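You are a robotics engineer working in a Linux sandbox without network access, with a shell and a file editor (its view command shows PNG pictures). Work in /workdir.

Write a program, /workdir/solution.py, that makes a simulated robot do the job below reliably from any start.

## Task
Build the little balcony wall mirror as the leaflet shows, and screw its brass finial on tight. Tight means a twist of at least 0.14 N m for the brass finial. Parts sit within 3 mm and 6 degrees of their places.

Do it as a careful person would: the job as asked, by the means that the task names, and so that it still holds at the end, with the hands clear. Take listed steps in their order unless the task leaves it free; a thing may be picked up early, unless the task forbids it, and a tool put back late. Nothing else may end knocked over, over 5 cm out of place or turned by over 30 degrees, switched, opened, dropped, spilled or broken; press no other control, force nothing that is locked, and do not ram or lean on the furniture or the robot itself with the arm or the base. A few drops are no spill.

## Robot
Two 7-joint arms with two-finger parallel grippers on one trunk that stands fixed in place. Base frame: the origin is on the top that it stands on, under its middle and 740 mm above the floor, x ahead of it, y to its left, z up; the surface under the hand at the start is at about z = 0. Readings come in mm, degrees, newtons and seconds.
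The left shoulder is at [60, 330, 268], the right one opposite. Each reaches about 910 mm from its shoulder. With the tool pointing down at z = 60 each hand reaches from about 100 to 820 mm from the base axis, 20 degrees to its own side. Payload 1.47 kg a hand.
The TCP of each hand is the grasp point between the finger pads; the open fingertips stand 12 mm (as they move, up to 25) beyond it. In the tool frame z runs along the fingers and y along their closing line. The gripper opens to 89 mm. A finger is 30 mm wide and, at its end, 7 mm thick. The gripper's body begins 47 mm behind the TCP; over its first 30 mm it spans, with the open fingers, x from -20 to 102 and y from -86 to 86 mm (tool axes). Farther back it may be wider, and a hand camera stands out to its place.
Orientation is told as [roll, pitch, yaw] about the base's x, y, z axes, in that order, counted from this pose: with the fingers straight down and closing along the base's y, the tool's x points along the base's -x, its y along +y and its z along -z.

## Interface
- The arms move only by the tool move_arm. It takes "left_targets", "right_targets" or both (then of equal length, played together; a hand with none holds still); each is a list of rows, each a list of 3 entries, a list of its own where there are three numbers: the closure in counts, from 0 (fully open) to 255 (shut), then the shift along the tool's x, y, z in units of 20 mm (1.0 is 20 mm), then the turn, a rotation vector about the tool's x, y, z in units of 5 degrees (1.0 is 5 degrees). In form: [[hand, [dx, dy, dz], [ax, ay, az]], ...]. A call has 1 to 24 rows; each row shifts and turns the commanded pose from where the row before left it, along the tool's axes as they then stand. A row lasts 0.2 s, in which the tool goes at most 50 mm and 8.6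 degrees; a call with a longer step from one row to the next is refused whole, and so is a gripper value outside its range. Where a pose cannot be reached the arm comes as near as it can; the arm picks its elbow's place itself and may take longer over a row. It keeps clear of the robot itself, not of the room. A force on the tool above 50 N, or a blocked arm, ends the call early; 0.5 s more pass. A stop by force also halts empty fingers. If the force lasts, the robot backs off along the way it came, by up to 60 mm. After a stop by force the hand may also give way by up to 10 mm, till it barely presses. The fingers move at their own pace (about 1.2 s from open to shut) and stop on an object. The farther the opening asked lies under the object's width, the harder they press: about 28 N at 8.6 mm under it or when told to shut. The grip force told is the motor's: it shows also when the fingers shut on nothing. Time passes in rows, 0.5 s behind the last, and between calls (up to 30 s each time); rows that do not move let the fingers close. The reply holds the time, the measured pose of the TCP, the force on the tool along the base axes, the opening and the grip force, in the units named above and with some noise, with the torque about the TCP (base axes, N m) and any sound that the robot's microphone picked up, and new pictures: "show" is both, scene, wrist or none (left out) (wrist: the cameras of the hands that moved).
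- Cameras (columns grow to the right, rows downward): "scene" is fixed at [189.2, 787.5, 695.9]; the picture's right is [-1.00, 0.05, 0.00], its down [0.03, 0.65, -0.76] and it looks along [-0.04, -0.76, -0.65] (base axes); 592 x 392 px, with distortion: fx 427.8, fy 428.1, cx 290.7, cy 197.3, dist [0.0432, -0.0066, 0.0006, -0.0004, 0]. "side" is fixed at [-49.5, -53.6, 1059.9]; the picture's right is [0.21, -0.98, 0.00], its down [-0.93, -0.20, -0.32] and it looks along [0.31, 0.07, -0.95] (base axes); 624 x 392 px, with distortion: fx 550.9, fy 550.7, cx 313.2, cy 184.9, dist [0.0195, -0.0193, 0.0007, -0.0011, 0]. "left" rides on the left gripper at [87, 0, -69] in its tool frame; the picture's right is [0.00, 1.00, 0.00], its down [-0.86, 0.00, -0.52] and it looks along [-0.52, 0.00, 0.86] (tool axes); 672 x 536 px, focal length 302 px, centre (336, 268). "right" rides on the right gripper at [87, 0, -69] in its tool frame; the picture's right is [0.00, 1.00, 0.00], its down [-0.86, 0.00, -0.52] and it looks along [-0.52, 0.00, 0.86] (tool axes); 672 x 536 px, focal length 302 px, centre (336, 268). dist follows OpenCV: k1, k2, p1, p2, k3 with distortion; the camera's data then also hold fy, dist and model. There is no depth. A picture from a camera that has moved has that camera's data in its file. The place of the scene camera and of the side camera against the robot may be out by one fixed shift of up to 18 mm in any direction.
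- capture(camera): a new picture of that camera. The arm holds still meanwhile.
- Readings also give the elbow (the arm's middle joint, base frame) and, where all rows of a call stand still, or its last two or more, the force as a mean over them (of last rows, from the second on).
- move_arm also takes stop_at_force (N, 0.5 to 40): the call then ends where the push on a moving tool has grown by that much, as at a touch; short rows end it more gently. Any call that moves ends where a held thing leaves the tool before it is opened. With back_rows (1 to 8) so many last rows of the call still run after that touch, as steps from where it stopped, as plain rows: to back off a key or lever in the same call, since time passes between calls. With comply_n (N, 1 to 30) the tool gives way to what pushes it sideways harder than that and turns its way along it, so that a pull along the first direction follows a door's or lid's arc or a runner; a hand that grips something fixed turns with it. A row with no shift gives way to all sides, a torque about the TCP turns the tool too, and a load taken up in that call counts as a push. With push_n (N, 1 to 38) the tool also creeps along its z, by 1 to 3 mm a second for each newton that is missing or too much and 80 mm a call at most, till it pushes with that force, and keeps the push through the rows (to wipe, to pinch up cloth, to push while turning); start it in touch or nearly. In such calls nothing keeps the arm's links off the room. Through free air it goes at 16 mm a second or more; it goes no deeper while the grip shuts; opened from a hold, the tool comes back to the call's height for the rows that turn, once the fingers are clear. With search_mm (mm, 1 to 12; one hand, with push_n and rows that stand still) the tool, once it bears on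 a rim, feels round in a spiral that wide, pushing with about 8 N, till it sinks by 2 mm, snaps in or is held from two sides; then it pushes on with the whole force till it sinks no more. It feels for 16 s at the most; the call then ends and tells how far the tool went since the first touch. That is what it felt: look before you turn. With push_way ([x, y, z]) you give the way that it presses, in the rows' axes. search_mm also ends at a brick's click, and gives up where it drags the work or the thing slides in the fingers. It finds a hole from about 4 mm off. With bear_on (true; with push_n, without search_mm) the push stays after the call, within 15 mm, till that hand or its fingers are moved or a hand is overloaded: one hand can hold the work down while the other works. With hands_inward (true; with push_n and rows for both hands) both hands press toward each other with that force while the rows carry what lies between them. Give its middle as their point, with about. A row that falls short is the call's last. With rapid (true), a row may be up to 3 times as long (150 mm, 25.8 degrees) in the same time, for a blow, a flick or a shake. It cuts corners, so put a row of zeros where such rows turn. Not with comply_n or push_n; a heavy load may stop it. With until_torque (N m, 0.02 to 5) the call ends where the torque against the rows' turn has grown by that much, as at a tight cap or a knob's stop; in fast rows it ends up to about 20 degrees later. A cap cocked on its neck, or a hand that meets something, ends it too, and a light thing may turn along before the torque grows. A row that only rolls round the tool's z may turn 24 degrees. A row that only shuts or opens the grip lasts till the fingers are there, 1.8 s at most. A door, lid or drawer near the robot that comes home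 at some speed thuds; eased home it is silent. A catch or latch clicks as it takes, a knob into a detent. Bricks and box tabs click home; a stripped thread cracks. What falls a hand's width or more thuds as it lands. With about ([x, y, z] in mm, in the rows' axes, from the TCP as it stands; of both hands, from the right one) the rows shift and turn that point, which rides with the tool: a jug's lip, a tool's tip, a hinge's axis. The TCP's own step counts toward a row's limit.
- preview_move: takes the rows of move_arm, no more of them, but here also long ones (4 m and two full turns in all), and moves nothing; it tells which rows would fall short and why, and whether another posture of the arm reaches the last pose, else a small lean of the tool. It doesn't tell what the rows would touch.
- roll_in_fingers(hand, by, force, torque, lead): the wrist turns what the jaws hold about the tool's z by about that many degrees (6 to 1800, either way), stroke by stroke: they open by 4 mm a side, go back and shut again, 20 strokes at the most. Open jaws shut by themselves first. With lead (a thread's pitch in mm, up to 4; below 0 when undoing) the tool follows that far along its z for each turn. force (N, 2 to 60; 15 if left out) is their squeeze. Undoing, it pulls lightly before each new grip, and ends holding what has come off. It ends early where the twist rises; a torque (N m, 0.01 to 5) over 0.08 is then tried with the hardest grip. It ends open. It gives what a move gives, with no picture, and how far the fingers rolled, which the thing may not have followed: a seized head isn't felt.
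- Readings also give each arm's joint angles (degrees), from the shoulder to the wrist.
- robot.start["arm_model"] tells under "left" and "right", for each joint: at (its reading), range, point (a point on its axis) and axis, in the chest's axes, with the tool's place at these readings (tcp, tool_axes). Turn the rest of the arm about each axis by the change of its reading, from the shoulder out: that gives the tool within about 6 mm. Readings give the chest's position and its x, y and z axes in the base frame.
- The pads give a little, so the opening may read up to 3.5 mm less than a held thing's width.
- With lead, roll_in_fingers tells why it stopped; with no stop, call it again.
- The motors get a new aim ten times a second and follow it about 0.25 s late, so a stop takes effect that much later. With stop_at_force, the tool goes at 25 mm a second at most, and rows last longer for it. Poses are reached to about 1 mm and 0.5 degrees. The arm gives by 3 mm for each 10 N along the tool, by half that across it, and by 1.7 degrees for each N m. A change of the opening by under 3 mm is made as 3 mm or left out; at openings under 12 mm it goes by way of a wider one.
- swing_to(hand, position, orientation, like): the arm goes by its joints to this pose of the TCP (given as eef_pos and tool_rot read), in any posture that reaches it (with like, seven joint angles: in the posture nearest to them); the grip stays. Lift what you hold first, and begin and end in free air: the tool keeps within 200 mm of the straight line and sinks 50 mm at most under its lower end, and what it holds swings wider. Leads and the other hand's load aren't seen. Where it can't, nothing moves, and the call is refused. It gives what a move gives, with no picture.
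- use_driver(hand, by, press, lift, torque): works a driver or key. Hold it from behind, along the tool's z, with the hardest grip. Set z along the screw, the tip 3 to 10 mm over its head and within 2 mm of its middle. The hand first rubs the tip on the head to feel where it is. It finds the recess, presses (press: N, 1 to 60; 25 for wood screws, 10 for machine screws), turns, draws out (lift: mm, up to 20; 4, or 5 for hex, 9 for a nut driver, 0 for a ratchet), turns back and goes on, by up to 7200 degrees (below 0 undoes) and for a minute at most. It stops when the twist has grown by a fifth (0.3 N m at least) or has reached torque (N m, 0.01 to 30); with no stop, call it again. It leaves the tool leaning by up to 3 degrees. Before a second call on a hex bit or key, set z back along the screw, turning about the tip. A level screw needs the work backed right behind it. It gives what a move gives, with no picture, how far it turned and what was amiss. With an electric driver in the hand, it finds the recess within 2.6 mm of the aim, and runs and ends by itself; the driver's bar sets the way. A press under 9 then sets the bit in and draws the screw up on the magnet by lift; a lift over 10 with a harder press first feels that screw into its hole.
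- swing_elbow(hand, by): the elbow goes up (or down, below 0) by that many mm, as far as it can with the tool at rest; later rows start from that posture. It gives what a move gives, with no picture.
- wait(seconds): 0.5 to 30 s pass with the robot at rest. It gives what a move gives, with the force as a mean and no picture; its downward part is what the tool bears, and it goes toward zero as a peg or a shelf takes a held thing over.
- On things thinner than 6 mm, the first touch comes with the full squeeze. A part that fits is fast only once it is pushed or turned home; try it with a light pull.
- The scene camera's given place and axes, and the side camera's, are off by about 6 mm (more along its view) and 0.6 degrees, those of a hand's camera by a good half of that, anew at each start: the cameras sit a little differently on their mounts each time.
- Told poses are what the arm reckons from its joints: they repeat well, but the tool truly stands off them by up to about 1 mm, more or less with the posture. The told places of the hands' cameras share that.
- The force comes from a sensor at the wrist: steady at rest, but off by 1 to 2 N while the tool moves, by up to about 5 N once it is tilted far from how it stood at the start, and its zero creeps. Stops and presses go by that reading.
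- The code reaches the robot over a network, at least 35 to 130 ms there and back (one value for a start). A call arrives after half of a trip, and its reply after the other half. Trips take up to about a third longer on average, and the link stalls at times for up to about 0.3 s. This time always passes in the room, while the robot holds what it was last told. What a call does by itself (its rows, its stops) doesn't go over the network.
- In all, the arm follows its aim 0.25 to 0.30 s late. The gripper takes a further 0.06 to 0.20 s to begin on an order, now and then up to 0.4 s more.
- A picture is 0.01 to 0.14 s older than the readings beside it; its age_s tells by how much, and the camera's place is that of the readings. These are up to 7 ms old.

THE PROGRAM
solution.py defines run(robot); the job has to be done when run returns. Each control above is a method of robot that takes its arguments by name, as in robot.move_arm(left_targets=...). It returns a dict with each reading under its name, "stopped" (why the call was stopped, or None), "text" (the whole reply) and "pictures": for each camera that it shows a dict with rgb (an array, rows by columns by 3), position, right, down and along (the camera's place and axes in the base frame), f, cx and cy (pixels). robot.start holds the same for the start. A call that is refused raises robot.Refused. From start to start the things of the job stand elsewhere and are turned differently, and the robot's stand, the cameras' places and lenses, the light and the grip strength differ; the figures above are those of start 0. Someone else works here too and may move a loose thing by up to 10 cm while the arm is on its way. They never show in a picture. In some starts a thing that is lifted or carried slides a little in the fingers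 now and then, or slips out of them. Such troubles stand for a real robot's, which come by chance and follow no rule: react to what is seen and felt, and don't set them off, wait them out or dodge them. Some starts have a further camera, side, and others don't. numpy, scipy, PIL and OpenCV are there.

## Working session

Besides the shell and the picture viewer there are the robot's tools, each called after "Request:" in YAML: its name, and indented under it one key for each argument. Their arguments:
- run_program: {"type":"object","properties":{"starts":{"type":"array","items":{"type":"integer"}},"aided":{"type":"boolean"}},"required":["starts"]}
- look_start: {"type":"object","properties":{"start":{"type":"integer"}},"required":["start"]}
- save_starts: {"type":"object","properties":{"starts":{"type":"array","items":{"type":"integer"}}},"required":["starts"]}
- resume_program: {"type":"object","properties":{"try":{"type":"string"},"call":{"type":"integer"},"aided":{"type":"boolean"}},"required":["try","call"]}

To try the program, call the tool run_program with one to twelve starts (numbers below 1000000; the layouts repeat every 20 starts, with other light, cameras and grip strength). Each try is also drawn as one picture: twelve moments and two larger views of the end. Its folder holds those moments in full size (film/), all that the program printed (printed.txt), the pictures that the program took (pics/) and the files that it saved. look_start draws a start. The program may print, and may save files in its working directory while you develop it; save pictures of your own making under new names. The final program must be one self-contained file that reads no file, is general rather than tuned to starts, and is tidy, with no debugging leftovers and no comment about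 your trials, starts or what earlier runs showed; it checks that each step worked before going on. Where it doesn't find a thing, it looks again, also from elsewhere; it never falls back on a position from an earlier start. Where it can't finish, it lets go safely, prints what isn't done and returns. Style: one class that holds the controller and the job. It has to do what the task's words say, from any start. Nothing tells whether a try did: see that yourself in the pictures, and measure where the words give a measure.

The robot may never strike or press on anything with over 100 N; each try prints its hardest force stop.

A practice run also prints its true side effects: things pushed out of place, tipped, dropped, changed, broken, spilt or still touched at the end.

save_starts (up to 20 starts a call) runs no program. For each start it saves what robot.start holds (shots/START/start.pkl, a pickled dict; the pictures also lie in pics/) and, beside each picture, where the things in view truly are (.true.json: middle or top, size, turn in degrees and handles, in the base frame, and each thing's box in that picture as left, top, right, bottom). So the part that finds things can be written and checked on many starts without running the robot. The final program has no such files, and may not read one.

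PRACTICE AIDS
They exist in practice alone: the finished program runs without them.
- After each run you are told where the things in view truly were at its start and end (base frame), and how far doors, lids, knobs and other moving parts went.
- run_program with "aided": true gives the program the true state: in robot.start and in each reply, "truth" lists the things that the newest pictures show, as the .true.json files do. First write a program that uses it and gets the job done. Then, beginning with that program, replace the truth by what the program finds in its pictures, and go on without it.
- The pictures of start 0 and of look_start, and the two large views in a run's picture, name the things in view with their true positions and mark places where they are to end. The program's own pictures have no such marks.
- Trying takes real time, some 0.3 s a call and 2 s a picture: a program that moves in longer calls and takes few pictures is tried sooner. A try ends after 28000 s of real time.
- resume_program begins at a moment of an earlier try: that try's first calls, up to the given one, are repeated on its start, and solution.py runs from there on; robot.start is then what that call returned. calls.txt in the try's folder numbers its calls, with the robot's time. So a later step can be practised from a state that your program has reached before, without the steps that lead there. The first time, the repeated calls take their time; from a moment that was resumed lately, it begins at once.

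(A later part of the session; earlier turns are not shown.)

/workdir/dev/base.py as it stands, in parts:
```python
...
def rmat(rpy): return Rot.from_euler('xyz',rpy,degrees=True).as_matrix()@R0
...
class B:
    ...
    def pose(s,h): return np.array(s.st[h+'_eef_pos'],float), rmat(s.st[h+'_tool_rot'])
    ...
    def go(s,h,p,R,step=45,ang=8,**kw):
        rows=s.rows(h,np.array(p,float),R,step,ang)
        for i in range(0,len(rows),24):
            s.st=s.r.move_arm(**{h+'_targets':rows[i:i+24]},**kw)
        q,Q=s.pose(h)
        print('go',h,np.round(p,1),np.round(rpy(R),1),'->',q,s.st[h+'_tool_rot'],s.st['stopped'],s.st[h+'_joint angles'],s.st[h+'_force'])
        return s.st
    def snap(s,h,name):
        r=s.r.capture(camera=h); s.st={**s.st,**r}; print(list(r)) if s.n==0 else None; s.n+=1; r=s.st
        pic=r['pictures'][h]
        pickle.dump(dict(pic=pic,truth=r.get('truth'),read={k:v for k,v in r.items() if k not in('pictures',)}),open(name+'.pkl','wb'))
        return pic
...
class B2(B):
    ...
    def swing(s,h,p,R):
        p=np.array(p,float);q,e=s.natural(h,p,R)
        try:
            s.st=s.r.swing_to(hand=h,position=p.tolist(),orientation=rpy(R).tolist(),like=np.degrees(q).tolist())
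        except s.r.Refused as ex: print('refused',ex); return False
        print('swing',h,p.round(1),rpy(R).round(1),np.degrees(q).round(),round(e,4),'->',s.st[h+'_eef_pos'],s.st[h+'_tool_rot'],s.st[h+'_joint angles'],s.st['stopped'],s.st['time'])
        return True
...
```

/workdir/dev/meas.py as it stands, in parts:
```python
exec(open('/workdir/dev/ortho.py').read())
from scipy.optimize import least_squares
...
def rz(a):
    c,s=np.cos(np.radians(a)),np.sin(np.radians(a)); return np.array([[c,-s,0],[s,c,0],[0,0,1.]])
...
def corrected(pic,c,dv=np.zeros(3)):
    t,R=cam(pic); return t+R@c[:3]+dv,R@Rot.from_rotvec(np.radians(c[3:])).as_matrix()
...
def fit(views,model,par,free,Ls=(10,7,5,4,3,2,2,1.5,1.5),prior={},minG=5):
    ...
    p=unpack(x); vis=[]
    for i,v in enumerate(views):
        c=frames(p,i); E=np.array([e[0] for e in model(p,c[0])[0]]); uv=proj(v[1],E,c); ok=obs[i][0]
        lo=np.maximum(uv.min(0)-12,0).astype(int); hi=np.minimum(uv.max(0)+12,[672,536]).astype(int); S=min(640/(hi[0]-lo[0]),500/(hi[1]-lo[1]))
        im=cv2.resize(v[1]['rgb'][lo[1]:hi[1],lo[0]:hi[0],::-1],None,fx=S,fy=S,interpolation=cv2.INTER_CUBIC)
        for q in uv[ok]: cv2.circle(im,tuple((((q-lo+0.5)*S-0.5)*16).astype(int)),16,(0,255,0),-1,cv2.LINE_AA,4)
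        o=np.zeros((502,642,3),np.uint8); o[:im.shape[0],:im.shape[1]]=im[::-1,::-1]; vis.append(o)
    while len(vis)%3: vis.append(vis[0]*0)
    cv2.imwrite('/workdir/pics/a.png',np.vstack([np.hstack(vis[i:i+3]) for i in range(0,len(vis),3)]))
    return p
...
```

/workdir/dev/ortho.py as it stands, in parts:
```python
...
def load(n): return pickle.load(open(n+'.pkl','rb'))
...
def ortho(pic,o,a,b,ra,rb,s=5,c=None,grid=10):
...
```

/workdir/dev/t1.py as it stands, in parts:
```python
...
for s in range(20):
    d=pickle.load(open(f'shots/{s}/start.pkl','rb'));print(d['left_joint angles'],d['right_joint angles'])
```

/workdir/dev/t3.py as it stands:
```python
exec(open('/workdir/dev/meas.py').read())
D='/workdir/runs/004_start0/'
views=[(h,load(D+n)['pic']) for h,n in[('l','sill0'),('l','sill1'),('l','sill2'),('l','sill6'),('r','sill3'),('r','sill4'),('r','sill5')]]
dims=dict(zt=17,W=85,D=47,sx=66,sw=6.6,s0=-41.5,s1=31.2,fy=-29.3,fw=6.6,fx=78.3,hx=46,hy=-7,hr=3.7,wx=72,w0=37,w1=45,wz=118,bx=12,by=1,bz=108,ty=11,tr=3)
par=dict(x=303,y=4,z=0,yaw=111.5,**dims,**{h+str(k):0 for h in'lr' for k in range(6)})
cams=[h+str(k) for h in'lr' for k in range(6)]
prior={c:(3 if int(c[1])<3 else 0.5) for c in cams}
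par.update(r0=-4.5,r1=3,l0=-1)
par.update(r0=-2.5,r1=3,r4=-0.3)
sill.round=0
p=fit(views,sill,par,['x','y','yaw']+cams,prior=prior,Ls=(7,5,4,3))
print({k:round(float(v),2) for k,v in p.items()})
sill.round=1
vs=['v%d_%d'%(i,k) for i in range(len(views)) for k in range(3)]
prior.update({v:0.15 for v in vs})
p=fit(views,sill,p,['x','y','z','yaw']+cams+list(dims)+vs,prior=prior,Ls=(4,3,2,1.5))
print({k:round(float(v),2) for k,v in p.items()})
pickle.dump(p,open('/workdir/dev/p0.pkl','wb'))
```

```bash
cd /workdir; sed -i 's/par.update(r0=-2.5,r1=3,r4=-0.3)/par.update(r0=4,r1=3,r4=0.3)/' dev/t3.py; sed -i "s/\['x','y','z','yaw'\]+cams+list(dims)+vs/['x','y','z','yaw']+cams+[d for d in dims if d not in 'WD']+vs/" dev/t3.py; python3 dev/t3.py
```

```text
n 1664 med 0.363
{'x': 303.15, 'y': 4.79, 'z': 0.0, 'yaw': 112.16, 'zt': 17.0, 'W': 85.0, 'D': 47.0, 'sx': 66.0, 'sw': 6.6, 's0': -41.5, 's1': 31.2, 'fy': -29.3, 'fw': 6.6, 'fx': 78.3, 'hx': 46.0, 'hy': -7.0, 'hr': 3.7, 'wx': 72.0, 'w0': 37.0, 'w1': 45.0, 'wz': 118.0, 'bx': 12.0, 'by': 1.0, 'bz': 108.0, 'ty': 11.0, 'tr': 3.0, 'l0': -3.97, 'l1': 0.41, 'l2': 0.2, 'l3': 0.49, 'l4': 0.76, 'l5': -0.48, 'r0': 0.64, 'r1': 3.52, 'r2': 4.14, 'r3': -0.08, 'r4': 0.91, 'r5': -0.13}
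n 1684 med 0.122
{'x': 303.01, 'y': 4.61, 'z': 1.17, 'yaw': 111.56, 'zt': 17.28, 'W': 85.0, 'D': 47.0, 'sx': 66.16, 'sw': 6.64, 's0': -41.23, 's1': 31.45, 'fy': -28.98, 'fw': 6.81, 'fx': 78.46, 'hx': 46.11, 'hy': -6.9, 'hr': 3.82, 'wx': 71.74, 'w0': 37.32, 'w1': 44.86, 'wz': 117.49, 'bx': 12.08, 'by': 1.22, 'bz': 107.64, 'ty': 11.21, 'tr': 2.71, 'l0': -1.69, 'l1': -0.49, 'l2': -0.38, 'l3': 0.15, 'l4': 0.3, 'l5': 0.06, 'r0': 3.47, 'r1': 3.66, 'r2': 2.81, 'r3': -0.03, 'r4': 0.37, 'r5': 0.31, 'v0_0': -0.07, 'v0_1': -0.53, 'v0_2': 0.01, 'v1_0': 0.0, 'v1_1': -0.02, 'v1_2': -0.0, 'v2_0': -0.0, 'v2_1': 0.06, 'v2_2': -0.28, 'v3_0': -0.6, 'v3_1': -0.42, 'v3_2': -0.0, 'v4_0': -0.05, 'v4_1': 0.18, 'v4_2': 0.07, 'v5_0': 0.11, 'v5_1': -0.03, 'v5_2': 0.01, 'v6_0': 0.01, 'v6_1': 1.31, 'v6_2': -0.01}
```

```bash
cd /workdir; cat > dev/t4.py <<'E'
exec(open('/workdir/dev/meas.py').read())
D='/workdir/runs/004_start0/'
p=pickle.load(open('/workdir/dev/p0.pkl','rb'))
C={h:np.array([p[h+str(k)] for k in range(6)]) for h in 'lr'}
def O(n,h,o,yaw,plane,ra,rb,s,D=D,grid=10):
    pic=load(D+n)['pic']; R=rz(yaw); a,b=[R[:,'xyz'.index(k)] for k in plane]
    return ortho(pic,np.array(o)+[0,0,1],a,b,ra,rb,s,corrected(pic,C[h]),grid)
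def pack(rows,name):
    rs=[]
    for r in rows:
        H=max(i.shape[0] for i in r); rs.append(np.hstack([np.pad(i,((0,H-i.shape[0]),(0,4),(0,0))) for i in r]))
    W=max(r.shape[1] for r in rs); cv2.imwrite('/workdir/pics/'+name+'.png',np.vstack([np.pad(r,((0,4),(0,W-r.shape[1]),(0,0))) for r in rs]))
if __name__=='__main__':
  pack([[O('tray1','l',[328,332,5],89,'xz',(-85,85),(-5,45),6),O('tray1','l',[269,381,5],89,'xz',(-45,45),(-5,45),6)],
      [O('tray1','l',[213,375,7],89,'xz',(-20,20),(-10,125),6),O('tray4','l',[211,295,7],-1,'xz',(-20,20),(-10,125),6),O('fin1','r',[101,-181,10],-151,'xy',(-25,25),(-20,20),10,grid=5),O('dome1','r',[247,-237,5],0,'xz',(-30,30),(-10,40),10,grid=5)]],'a')
E
python3 dev/t4.py
```

```text
(no output)
```

View /workdir/pics/a.png

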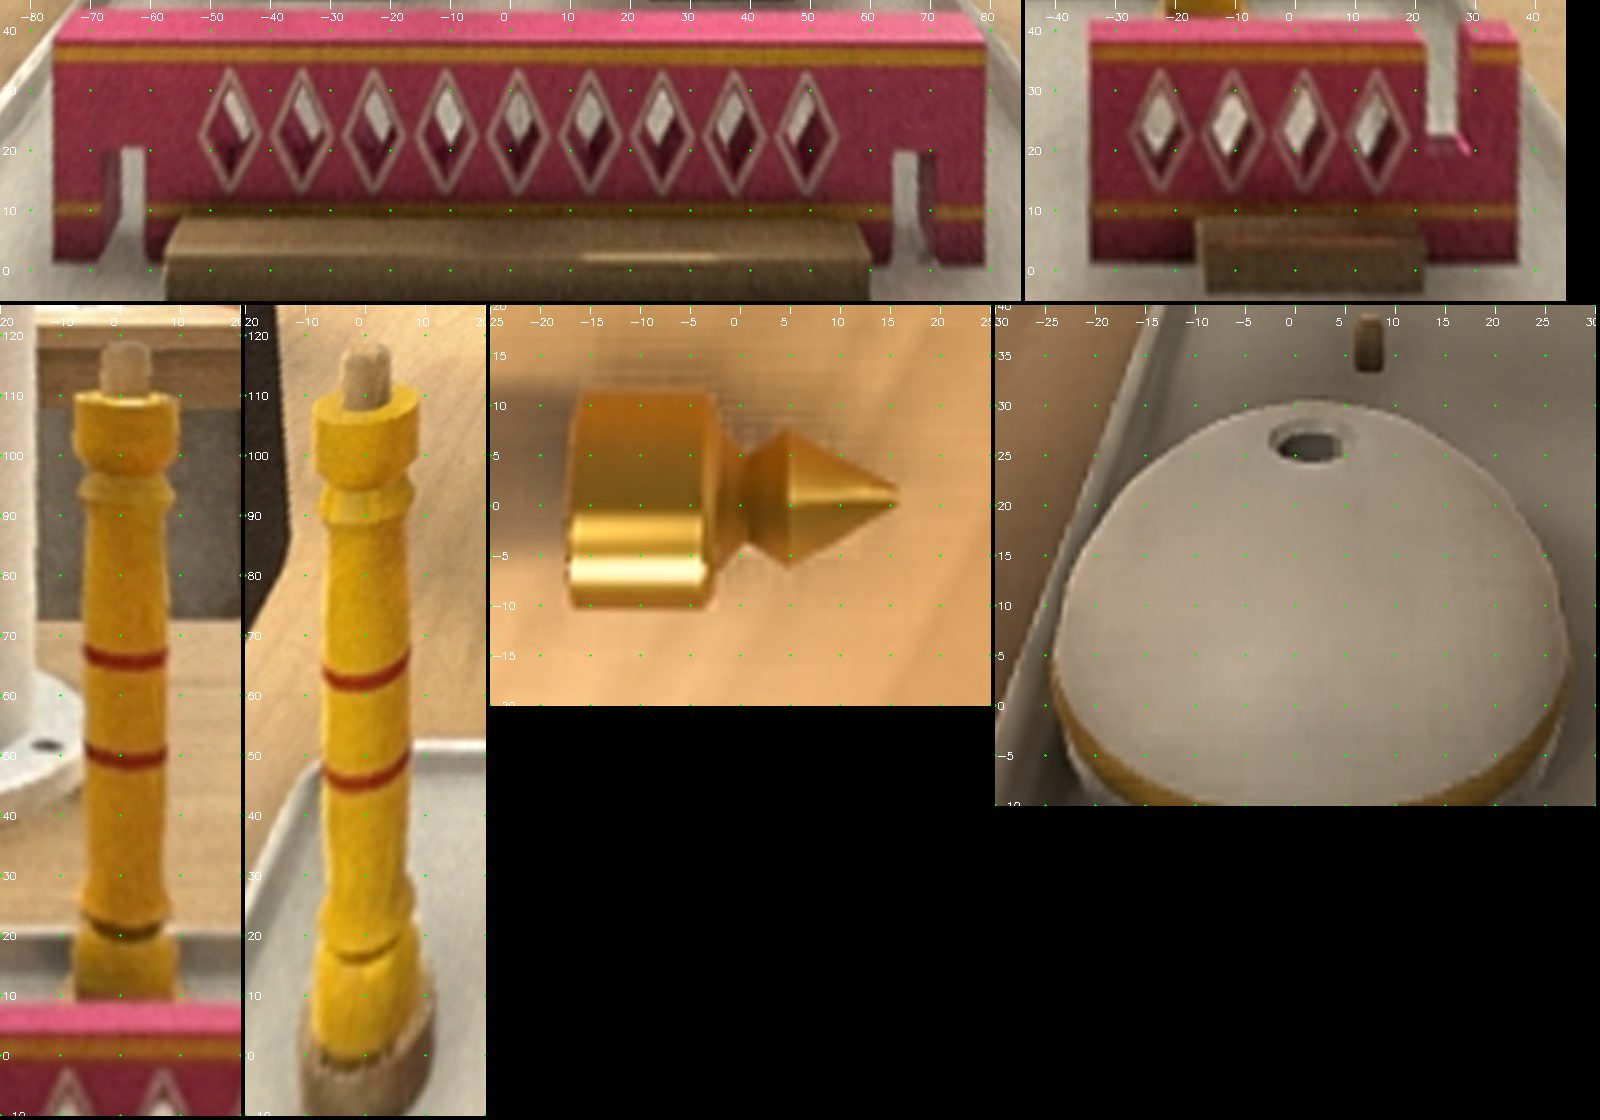

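```bash
cd /workdir; cat > dev/t5.py <<'E'
__name__='x'
exec(open('/workdir/dev/t4.py').read())
pack([[O('grip0','l',[350,-100,250],0,'xz',(-120,120),(-40,200),2.5,grid=20),O('grip1','l',[350,-100,250],0,'xz',(-120,120),(-40,200),2.5,grid=20),O('gripc100','l',[350,-100,250],0,'xz',(-100,100),(-40,200),2.5,grid=20)],
      [O('gripc180','l',[350,-100,250],0,'xz',(-80,80),(-40,80),4),O('gripc230','l',[350,-100,250],0,'xz',(-80,80),(-40,80),4),O('can1','r',[356,-262,15],89,'xy',(-85,85),(-50,50),4,D='/workdir/runs/003_start0/')]],'a')
E
python3 dev/t5.py
```

```text
(no output)
```

View /workdir/pics/a.png

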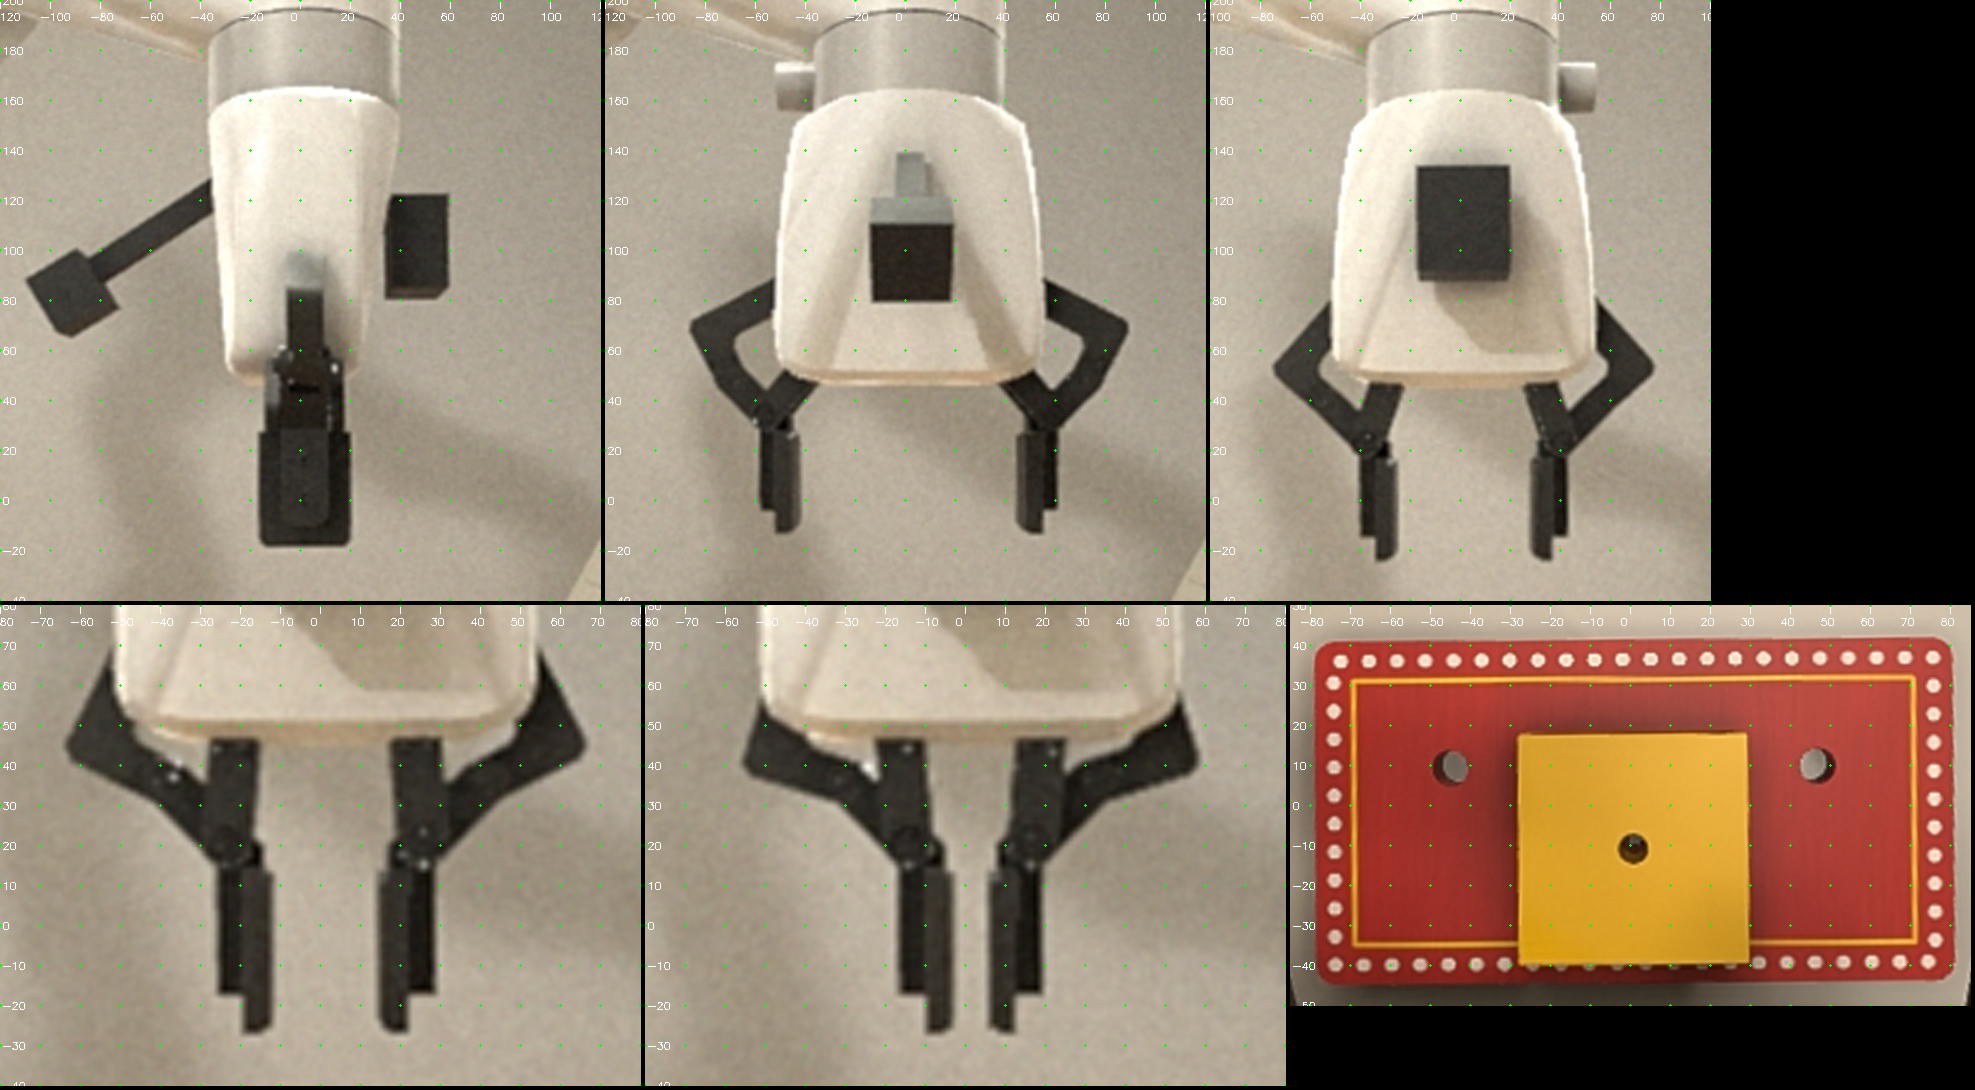

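```bash
cd /workdir; cat > dev/t6.py <<'E'
exec(open('/workdir/dev/ortho.py').read())
ims=[]
for s in range(20):
    d=pickle.load(open(f'shots/{s}/start.pkl','rb'))
    row=[]
    for c in('scene','side'):
        pic=d['pictures'][c]
        im=ortho(pic,[0,0,0],[0,-1,0],[1,0,0],(-100,1100),(-250,850),0.2,grid=0)
        for y in range(0,1101,100): cv2.line(im,(int((y+100)*.2),0),(int((y+100)*.2),12 if y%500 else 220),(0,255,0),1)
        for x in range(0,801,100): cv2.line(im,(0,int((850-x)*.2)),(12 if x%700 else 240,int((850-x)*.2)),(0,255,0),1)
        cv2.putText(im,str(s),(20,40),0,0.7,(0,0,255),2); row.append(im)
    ims.append(np.hstack(row))
cv2.imwrite('pics/a.png',np.vstack([np.hstack(ims[i:i+4]) for i in range(0,20,4)]))
E
python3 dev/t6.py
```

```text
(no output)
```

View /workdir/pics/a.png

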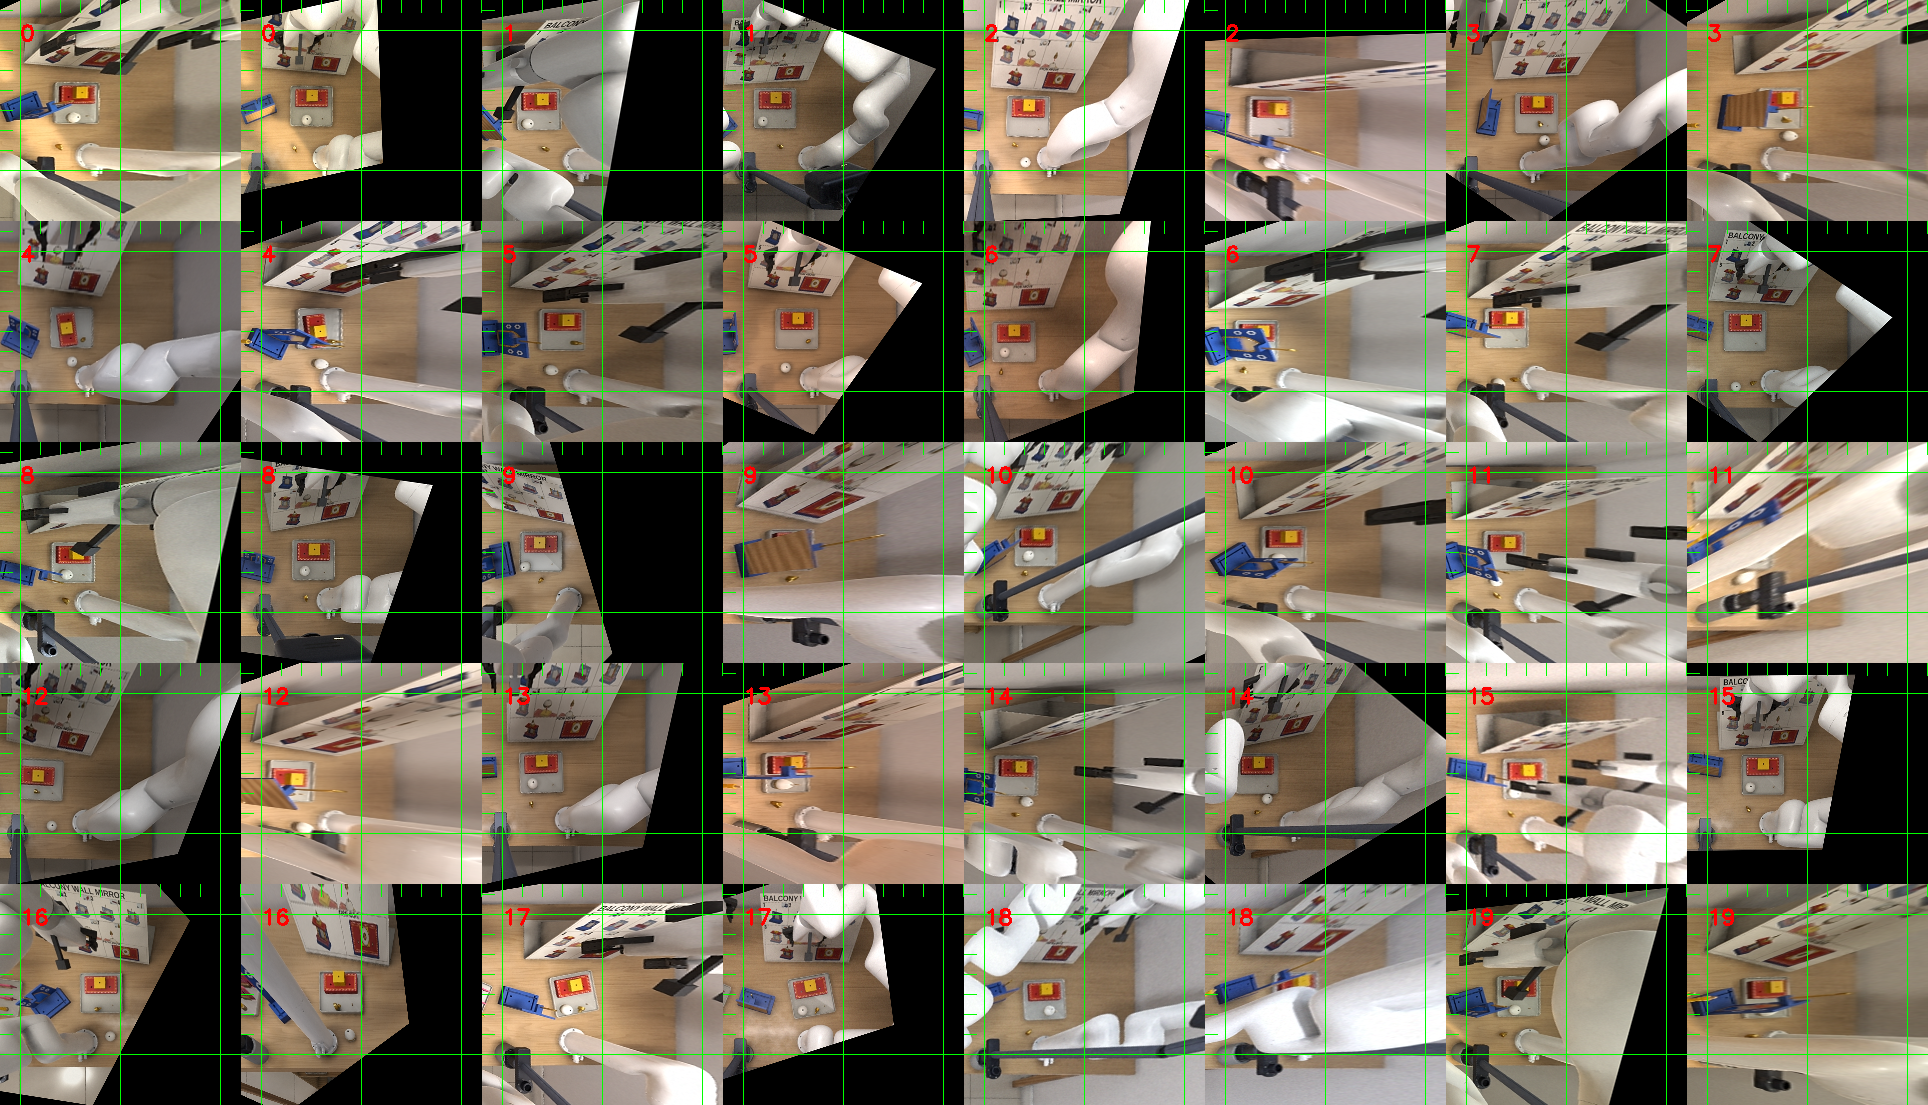

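```bash
cd /workdir; cat dev/base.py > solution.py; cat >> solution.py <<'E'
def run(robot):
    b=B2(robot)
    b.go('right',[380,-400,330],rmat([0,0,0]))
    b.swing('left',[400,150,250],rmat([0,0,-159]))
    def mv(d,rot=(0,0,0),n=1,z=0,**kw):
        p0=np.array(b.st['left_eef_pos']);R=b.pose('left')[1];t0=b.st['time']
        b.st=robot.move_arm(left_targets=[[b.grip['left'],(R.T@np.array(d)/20/n).tolist(),(np.array(rot)/5/n).tolist()]]*n+[[b.grip['left'],[0,0,0],[0,0,0]]]*z,**kw)
        print('mv',d,rot,kw,'->',(np.array(b.st['left_eef_pos'])-p0).round(1),b.st['left_eef_pos'],b.st['left_tool_rot'],b.st['left_force'],b.st['stopped'],round(b.st['time']-t0,1))
    def wt():
        b.st=robot.wait(seconds=0.5); print('wait',b.st['left_eef_pos'],b.st['left_tool_rot'],b.st['left_force'])
    wt();wt()
    for i in range(3): mv([0,0,0])
    k=0
    for d in ([.3,0,0],[.3,0,0],[.3,0,0],[-.3,0,0],[-.3,0,0],[0,.5,0],[0,-.5,0],[0,0,-1],[0,0,-10],[0,0,-10],[0,0,-10],[0,0,10],[30,0,0],[-30,0,0]):
        mv(d); b.snap('left','s%02d'%k); k+=1
    wt(); b.snap('left','s%02d'%k)
    for r in([.3,0,0],[0,.3,0],[0,0,.3],[0,0,-.3]): mv([0,0,0],r)
    b.grip['left']=220
    b.go('left',[450,200,50],rmat([0,0,-159]))
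    wt()
    mv([0,0,-40],n=10,stop_at_force=3); print(b.st['text']); wt()
    mv([0,0,5]);wt()
    mv([0,0,-8],n=8,stop_at_force=2); wt()
    mv([0,0,5]);wt()
    mv([0,0,-8],n=16,stop_at_force=2); wt()
    mv([0,0,-0.5],z=3);mv([0,0,-0.5],z=3);mv([0,0,-0.5],z=3);mv([0,0,0],z=3)
    mv([0,0,50],n=2)
    r=robot.preview_move(left_targets=[[220,[-15,0,0],[0,0,0]],[220,[0,0,0],[0,0,40]],[220,[0,0,0],[0,0,40]]]); print({k:v for k,v in r.items() if k!='truth'})
    r=robot.preview_move(left_targets=[[220,[1,0,0],[0,0,0]]]); print({k:v for k,v in r.items() if k!='truth'})
E
```

```text
(no output)
```

Request:
run_program:
  starts: [0]

```text
start 0: the program ran to its end; ended at 50 s after 60 calls; force stops 0; side effects: none; picture: runs/005_start0/film.png
truly, at the start (base frame, mm): mirror wall sill middle [303.0, 4.0, 88.0], turned 111.0 degrees; short railing middle [266.0, 381.0, 24.0], turned -91.0 degrees; short railing middle [264.0, 285.0, 24.0], turned -91.0 degrees; long railing middle [325.0, 332.0, 24.0], turned -91.0 degrees; turned pillar middle [213.0, 375.0, 66.0], turned -91.0 degrees; turned pillar middle [211.0, 295.0, 66.0], turned -91.0 degrees; red canopy middle [356.0, -262.0, 16.0], turned -91.0 degrees; white dome middle [247.0, -237.0, 19.0], turned 76.0 degrees; brass finial middle [101.0, -181.0, 10.0], turned -151.0 degrees; balcony mirror leaflet middle [589.0, -231.0, 133.0], turned -95.0 degrees; canopy tray middle [317.0, -262.0, 7.0], turned -91.0 degrees; railing tray middle [270.0, 333.0, 8.0], turned -91.0 degrees
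truly, at the end (base frame, mm): mirror wall sill middle [303.0, 4.0, 88.0], turned 111.0 degrees; short railing middle [266.0, 381.0, 24.0], turned -91.0 degrees; short railing middle [264.0, 285.0, 24.0], turned -91.0 degrees; long railing middle [325.0, 332.0, 24.0], turned -91.0 degrees; turned pillar middle [213.0, 375.0, 66.0], turned -91.0 degrees; turned pillar middle [211.0, 295.0, 66.0], turned -91.0 degrees; red canopy middle [356.0, -262.0, 16.0], turned -91.0 degrees; white dome middle [247.0, -237.0, 19.0], turned 76.0 degrees; brass finial middle [101.0, -181.0, 10.0], turned -151.0 degrees; railing tray middle [270.0, 333.0, 8.0], turned -91.0 degrees; canopy tray middle [317.0, -262.0, 7.0], turned -91.0 degrees; balcony mirror leaflet middle [589.0, -231.0, 133.0], turned -95.0 degrees
, 478.9]
left joints allow a turn about the tool's z of: [260.0, -180.0]
chest position: [-0.1, 0.0, 268.1]
chest axes: [[1.0, 0.0, 0.0], [0.0, 1.0, 0.0], [0.0, 0.0, 1.0]]
stopped in row 8 (left hand): the force on the tool changed by as much as was asked; the commanded pose now lies on the row's line, as far along as the tool got
wait [450.1, 200.3, 25.0] [-0.2, 0.0, -158.9] [0.3, -0.2, 0.5]
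mv [0, 0, 5] (0, 0, 0) {} -> [-0.3  0.1  4.7] [449.8, 200.4, 29.7] [-0.2, 0.0, -158.9] [0.3, -0.1, 0.1] None 0.7
wait [449.9, 200.4, 29.8] [-0.2, 0.0, -158.9] [0.2, -0.2, -0.3]
mv [0, 0, -8] (0, 0, 0) {'stop_at_force': 2} -> [-0.1 -0.1 -5. ] [449.8, 200.3, 24.8] [-0.2, 0.0, -158.9] [-0.4, 0.0, 0.0] stopped in row 7 (left hand): the force on the tool changed by as much as was asked; the commanded pose now lies on the row's line, as far along as the tool got 2.0
wait [449.9, 200.4, 24.8] [-0.2, 0.0, -158.9] [0.3, -0.1, 0.0]
mv [0, 0, 5] (0, 0, 0) {} -> [-0.3  0.   5.1] [449.6, 200.4, 29.9] [-0.2, 0.0, -158.9] [-0.1, -0.1, -0.2] None 0.8
wait [449.8, 200.3, 30.0] [-0.2, 0.0, -158.9] [0.1, -0.1, -0.1]
mv [0, 0, -8] (0, 0, 0) {'stop_at_force': 2} -> [ 0.4  0.  -4.9] [450.2, 200.3, 25.1] [-0.2, 0.0, -158.9] [0.0, 0.2, 0.2] stopped in row 12 (left hand): the force on the tool changed by as much as was asked; the commanded pose now lies on the row's line, as far along as the tool got 3.0
wait [450.2, 200.3, 25.1] [-0.2, 0.0, -158.9] [0.0, -0.3, 0.0]
mv [0, 0, -0.5] (0, 0, 0) {} -> [0. 0. 0.] [450.2, 200.3, 25.1] [-0.2, 0.0, -158.9] [0.1, -0.2, 0.0] None 1.4
mv [0, 0, -0.5] (0, 0, 0) {} -> [-0.3 -0.1  0. ] [449.9, 200.2, 25.1] [-0.1, 0.0, -158.9] [0.4, 0.0, 2.9] None 1.4
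mv [0, 0, -0.5] (0, 0, 0) {} -> [0. 0. 0.] [449.9, 200.2, 25.1] [-0.1, 0.0, -158.9] [0.0, -0.1, 2.8] None 1.3
mv [0, 0, 0] (0, 0, 0) {} -> [0. 0. 0.] [449.9, 200.2, 25.1] [-0.1, 0.0, -158.9] [0.7, 0.1, 3.0] None 1.4
mv [0, 0, 50] (0, 0, 0) {} -> [-0.8  0.5 48.4] [449.1, 200.7, 73.5] [-0.2, 0.0, -158.9] [0.0, -0.1, -0.1] None 1.0
{'stopped': None, 'text': 'left hand would fall short: row 3 (row 3: joint 2, 7 at its end (1 is at the shoulder); short by 1.0 mm and 80.0 degrees; another posture of the arm reaches the last pose)', 'left hand would fall short': 'row 3 (row 3: joint 2, 7 at its end (1 is at the shoulder); short by 1.0 mm and 80.0 degrees; another posture of the arm reaches the last pose)', 'pictures': {}}
{'stopped': None, 'text': 'every row is in reach', 'every row is in reach': '', 'pictures': {}}
```

```bash
cd /workdir; cat $(ls -d runs/* | tail -1)/printed.txt | cut -c1-700
```

```text
go right [ 380 -400  330] [0. 0. 0.] -> [ 379.4 -400.2  330.1] [0.2, -0.1, 0.0] None [59.2, -51.7, -44.9, 125.1, -33.7, 95.5, -156.3] [0.1, 0.3, -0.2]
swing left [400. 150. 250.] [   0.    0. -159.] [ 28. -17.   0. 131.  -0.  66.  49.] 0.0 -> [399.9, 150.1, 249.7] [0.1, 0.1, -159.0] [25.0, -17.2, 2.6, 131.0, 0.9, 66.2, 48.1] None 6.5
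wait [400.0, 150.1, 249.9] [0.1, 0.1, -159.1] [-0.1, -0.3, 0.2]
wait [400.0, 150.1, 249.8] [0.1, 0.1, -159.1] [-0.1, 0.1, -0.1]
mv [0, 0, 0] (0, 0, 0) {} -> [0. 0. 0.] [400.0, 150.1, 249.8] [0.1, 0.1, -159.1] [0.0, 0.2, 0.0] None 0.8
mv [0, 0, 0] (0, 0, 0) {} -> [0. 0. 0.] [400.0, 150.1, 249.8] [0.1, 0.1, -159.1] [0.0, 0.3, -0.2] None 0.8
mv [0, 0, 0] (0, 0, 0) {} -> [0. 0. 0.] [400.0, 150.1, 249.8] [0.1, 0.1, -159.1] [-0.2, 0.1, 0.1] None 0.8
mv [0.3, 0, 0] (0, 0, 0) {} -> [0. 0. 0.] [400.0, 150.1, 249.8] [0.1, 0.1, -159.1] [-0.1, 0.2, -0.1] None 0.7
['stopped', 'text', 'taken', 'pictures']
mv [0.3, 0, 0] (0, 0, 0) {} -> [1.2 0.  0.2] [401.2, 150.1, 250.0] [0.1, 0.1, -159.1] [0.1, 0.1, 0.1] None 0.9
mv [0.3, 0, 0] (0, 0, 0) {} -> [ 0.   0.  -0.1] [401.2, 150.1, 249.9] [0.1, 0.1, -159.1] [-0.1, 0.0, -0.3] None 0.8
mv [-0.3, 0, 0] (0, 0, 0) {} -> [0. 0. 0.] [401.2, 150.1, 249.9] [0.1, 0.1, -159.1] [0.0, 0.1, -0.1] None 0.8
mv [-0.3, 0, 0] (0, 0, 0) {} -> [-1.4 -0.1  0.1] [399.8, 150.0, 250.0] [0.1, 0.1, -159.1] [0.2, 0.2, -0.3] None 0.8
mv [0, 0.5, 0] (0, 0, 0) {} -> [0.1 0.  0.1] [399.9, 150.0, 250.1] [0.1, 0.1, -159.1] [0.1, 0.3, -0.3] None 0.9
mv [0, -0.5, 0] (0, 0, 0) {} -> [0. 0. 0.] [399.9, 150.0, 250.1] [0.1, 0.1, -159.1] [0.1, 0.3, -0.2] None 0.8
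mv [0, 0, -1] (0, 0, 0) {} -> [ 0.   0.2 -1.4] [399.9, 150.2, 248.7] [0.1, 0.1, -159.1] [-0.1, 0.2, 0.2] None 0.8
mv [0, 0, -10] (0, 0, 0) {} -> [ 0.4 -0.1 -9.7] [400.3, 150.1, 239.0] [0.1, 0.0, -159.1] [0.1, 0.0, 0.0] None 0.8
mv [0, 0, -10] (0, 0, 0) {} -> [ 0.2 -0.1 -9.8] [400.5, 150.0, 229.2] [0.1, 0.1, -159.1] [0.0, 0.1, -0.1] None 0.9
mv [0, 0, -10] (0, 0, 0) {} -> [ -0.3   0.1 -10.1] [400.2, 150.1, 219.1] [0.1, 0.1, -159.1] [0.1, 0.3, -0.4] None 0.8
mv [0, 0, 10] (0, 0, 0) {} -> [0.4 0.4 9.9] [400.6, 150.5, 229.0] [0.1, 0.1, -159.1] [0.2, -0.1, -0.3] None 0.8
mv [30, 0, 0] (0, 0, 0) {} -> [30.1 -0.3  0.2] [430.7, 150.2, 229.2] [0.1, 0.0, -159.1] [0.2, 0.0, 0.2] None 1.0
mv [-30, 0, 0] (0, 0, 0) {} -> [-30.7  -0.4  -0.7] [400.0, 149.8, 228.5] [0.2, 0.2, -159.1] [0.0, 0.2, 0.1] None 0.9
wait [400.5, 149.8, 228.6] [0.1, 0.1, -159.1] [0.0, 0.3, -0.1]
mv [0, 0, 0] [0.3, 0, 0] {} -> [-0.1  0.   0. ] [400.4, 149.8, 228.6] [0.1, 0.1, -159.1] [0.1, 0.2, -0.1] None 0.8
mv [0, 0, 0] [0, 0.3, 0] {} -> [ 0.1 -0.1  0. ] [400.5, 149.7, 228.6] [-0.4, 0.3, -159.1] [0.1, 0.4, -0.1] None 0.8
mv [0, 0, 0] [0, 0, 0.3] {} -> [-0.1  0.   0. ] [400.4, 149.7, 228.6] [-0.3, 0.3, -159.1] [0.0, 0.4, -0.2] None 0.7
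mv [0, 0, 0] [0, 0, -0.3] {} -> [0. 0. 0.] [400.4, 149.7, 228.6] [-0.3, 0.3, -159.1] [0.4, 0.1, -0.2] None 0.8
go left [450 200  50] [   0.    0. -159.] -> [450.1 200.4  50.5] [-0.2, -0.1, -158.9] None [19.4, 8.0, -1.0, 140.9, 0.0, 31.3, 39.5] [0.1, 0.0, 0.3]
wait [449.5, 200.4, 50.2] [-0.2, 0.0, -158.9] [0.0, 0.0, -0.3]
mv [0, 0, -40] (0, 0, 0) {'stop_at_force': 3} -> [  0.6  -0.1 -25.2] [450.1, 200.3, 25.0] [-0.2, 0.0, -158.9] [0.3, 0.2, 0.4] stopped in row 8 (left hand): the force on the tool changed by as much as was asked; the commanded pose now lies on the row's line, as far along as the tool got 2.2
time: 31.7
left_eef_pos: [450.1, 200.3, 25.0]
left_tool_rot: [-0.2, 0.0, -158.9]
left_force: [0.3, 0.2, 0.4]
left_torque: [-0.03, 0.04, 0.0]
left_finger_gap: 12.2
left_gripper_force: 0.2
left_joint angles: [19.3, 12.1, -0.9, 141.2, 0.1, 26.7, 39.5]
left_elbow: [167.0, 293.0, 542.9]
right_eef_pos: [379.6, -400.2, 330.2]
right_tool_rot: [0.0, 0.0, 0.1]
right_force: [0.1, 0.4, -0.2]
right_torque: [-0.05, 0.02, 0.0]
right_finger_gap: 88.7
right_gripper_force: 0.1
right_joint angles: [59.3, -51.5, -44.9, 125.0, -33.7, 95.6, -156.3]
right_elbow: [-14.0, -526.2, 478.9]
left joints allow a turn about the tool's z of: [260.0, -180.0]
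chest position: [-0.1, 0.0, 268.1]
chest axes: [[1.0, 0.0, 0.0], [0.0, 1.0, 0.0], [0.0, 0.0, 1.0]]
stopped in row 8 (left hand): the force on the tool changed by as much as was asked; the commanded pose now lies on the row's line, as far along as the tool got
wait [450.1, 200.3, 25.0] [-0.2, 0.0, -158.9] [0.3, -0.2, 0.5]
mv [0, 0, 5] (0, 0, 0) {} -> [-0.3  0.1  4.7] [449.8, 200.4, 29.7] [-0.2, 0.0, -158.9] [0.3, -0.1, 0.1] None 0.7
wait [449.9, 200.4, 29.8] [-0.2, 0.0, -158.9] [0.2, -0.2, -0.3]
mv [0, 0, -8] (0, 0, 0) {'stop_at_force': 2} -> [-0.1 -0.1 -5. ] [449.8, 200.3, 24.8] [-0.2, 0.0, -158.9] [-0.4, 0.0, 0.0] stopped in row 7 (left hand): the force on the tool changed by as much as was asked; the commanded pose now lies on the row's line, as far along as the tool got 2.0
wait [449.9, 200.4, 24.8] [-0.2, 0.0, -158.9] [0.3, -0.1, 0.0]
mv [0, 0, 5] (0, 0, 0) {} -> [-0.3  0.   5.1] [449.6, 200.4, 29.9] [-0.2, 0.0, -158.9] [-0.1, -0.1, -0.2] None 0.8
wait [449.8, 200.3, 30.0] [-0.2, 0.0, -158.9] [0.1, -0.1, -0.1]
mv [0, 0, -8] (0, 0, 0) {'stop_at_force': 2} -> [ 0.4  0.  -4.9] [450.2, 200.3, 25.1] [-0.2, 0.0, -158.9] [0.0, 0.2, 0.2] stopped in row 12 (left hand): the force on the tool changed by as much as was asked; the commanded pose now lies on the row's line, as far along as the tool got 3.0
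wait [450.2, 200.3, 25.1] [-0.2, 0.0, -158.9] [0.0, -0.3, 0.0]
mv [0, 0, -0.5] (0, 0, 0) {} -> [0. 0. 0.] [450.2, 200.3, 25.1] [-0.2, 0.0, -158.9] [0.1, -0.2, 0.0] None 1.4
mv [0, 0, -0.5] (0, 0, 0) {} -> [-0.3 -0.1  0. ] [449.9, 200.2, 25.1] [-0.1, 0.0, -158.9] [0.4, 0.0, 2.9] None 1.4
mv [0, 0, -0.5] (0, 0, 0) {} -> [0. 0. 0.] [449.9, 200.2, 25.1] [-0.1, 0.0, -158.9] [0.0, -0.1, 2.8] None 1.3
mv [0, 0, 0] (0, 0, 0) {} -> [0. 0. 0.] [449.9, 200.2, 25.1] [-0.1, 0.0, -158.9] [0.7, 0.1, 3.0] None 1.4
mv [0, 0, 50] (0, 0, 0) {} -> [-0.8  0.5 48.4] [449.1, 200.7, 73.5] [-0.2, 0.0, -158.9] [0.0, -0.1, -0.1] None 1.0
{'stopped': None, 'text': 'left hand would fall short: row 3 (row 3: joint 2, 7 at its end (1 is at the shoulder); short by 1.0 mm and 80.0 degrees; another posture of the arm reaches the last pose)', 'left hand would fall short': 'row 3 (row 3: joint 2, 7 at its end (1 is at the shoulder); short by 1.0 mm and 80.0 degrees; another posture of the arm reaches the last pose)', 'pictures': {}}
{'stopped': None, 'text': 'every row is in reach', 'every row is in reach': '', 'pictures': {}}
```

```bash
cd /workdir; cat dev/base.py > solution.py; cat >> solution.py <<'E'
def run(robot):
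    b=B2(robot)
    b.go('right',[380,-400,330],rmat([0,0,0]))
    b.swing('left',[300,50,250],rmat([0,0,-159]))
    c=np.zeros(3); p0=np.array([300,50,250.])
    def mv(d,n=1,z=0,**kw):
        R=rmat([0,0,-159]); c[:]+=d
        b.st=robot.move_arm(left_targets=[[b.grip['left'],(R.T@np.array(d)/20/n).tolist(),[0,0,0]]]*n+[[b.grip['left'],[0,0,0],[0,0,0]]]*z,**kw)
        print(c.round(2),(np.array(b.st['left_eef_pos'])-p0).round(1),'err',(np.array(b.st['left_eef_pos'])-p0-c).round(1),b.st['left_tool_rot'],b.st['left_joint angles'])
    for i in range(14): mv([.25,0,0])
    for i in range(8): mv([-.25,0,0])
    print()
    for i in range(12): mv([0,0,-.5])
    print()
    for i in range(5):
        mv([0,0,10]);mv([0,0,-10],z=2)
    print()
    for i in range(8): mv([0,0,0],z=10)
E
```

```text
(no output)
```

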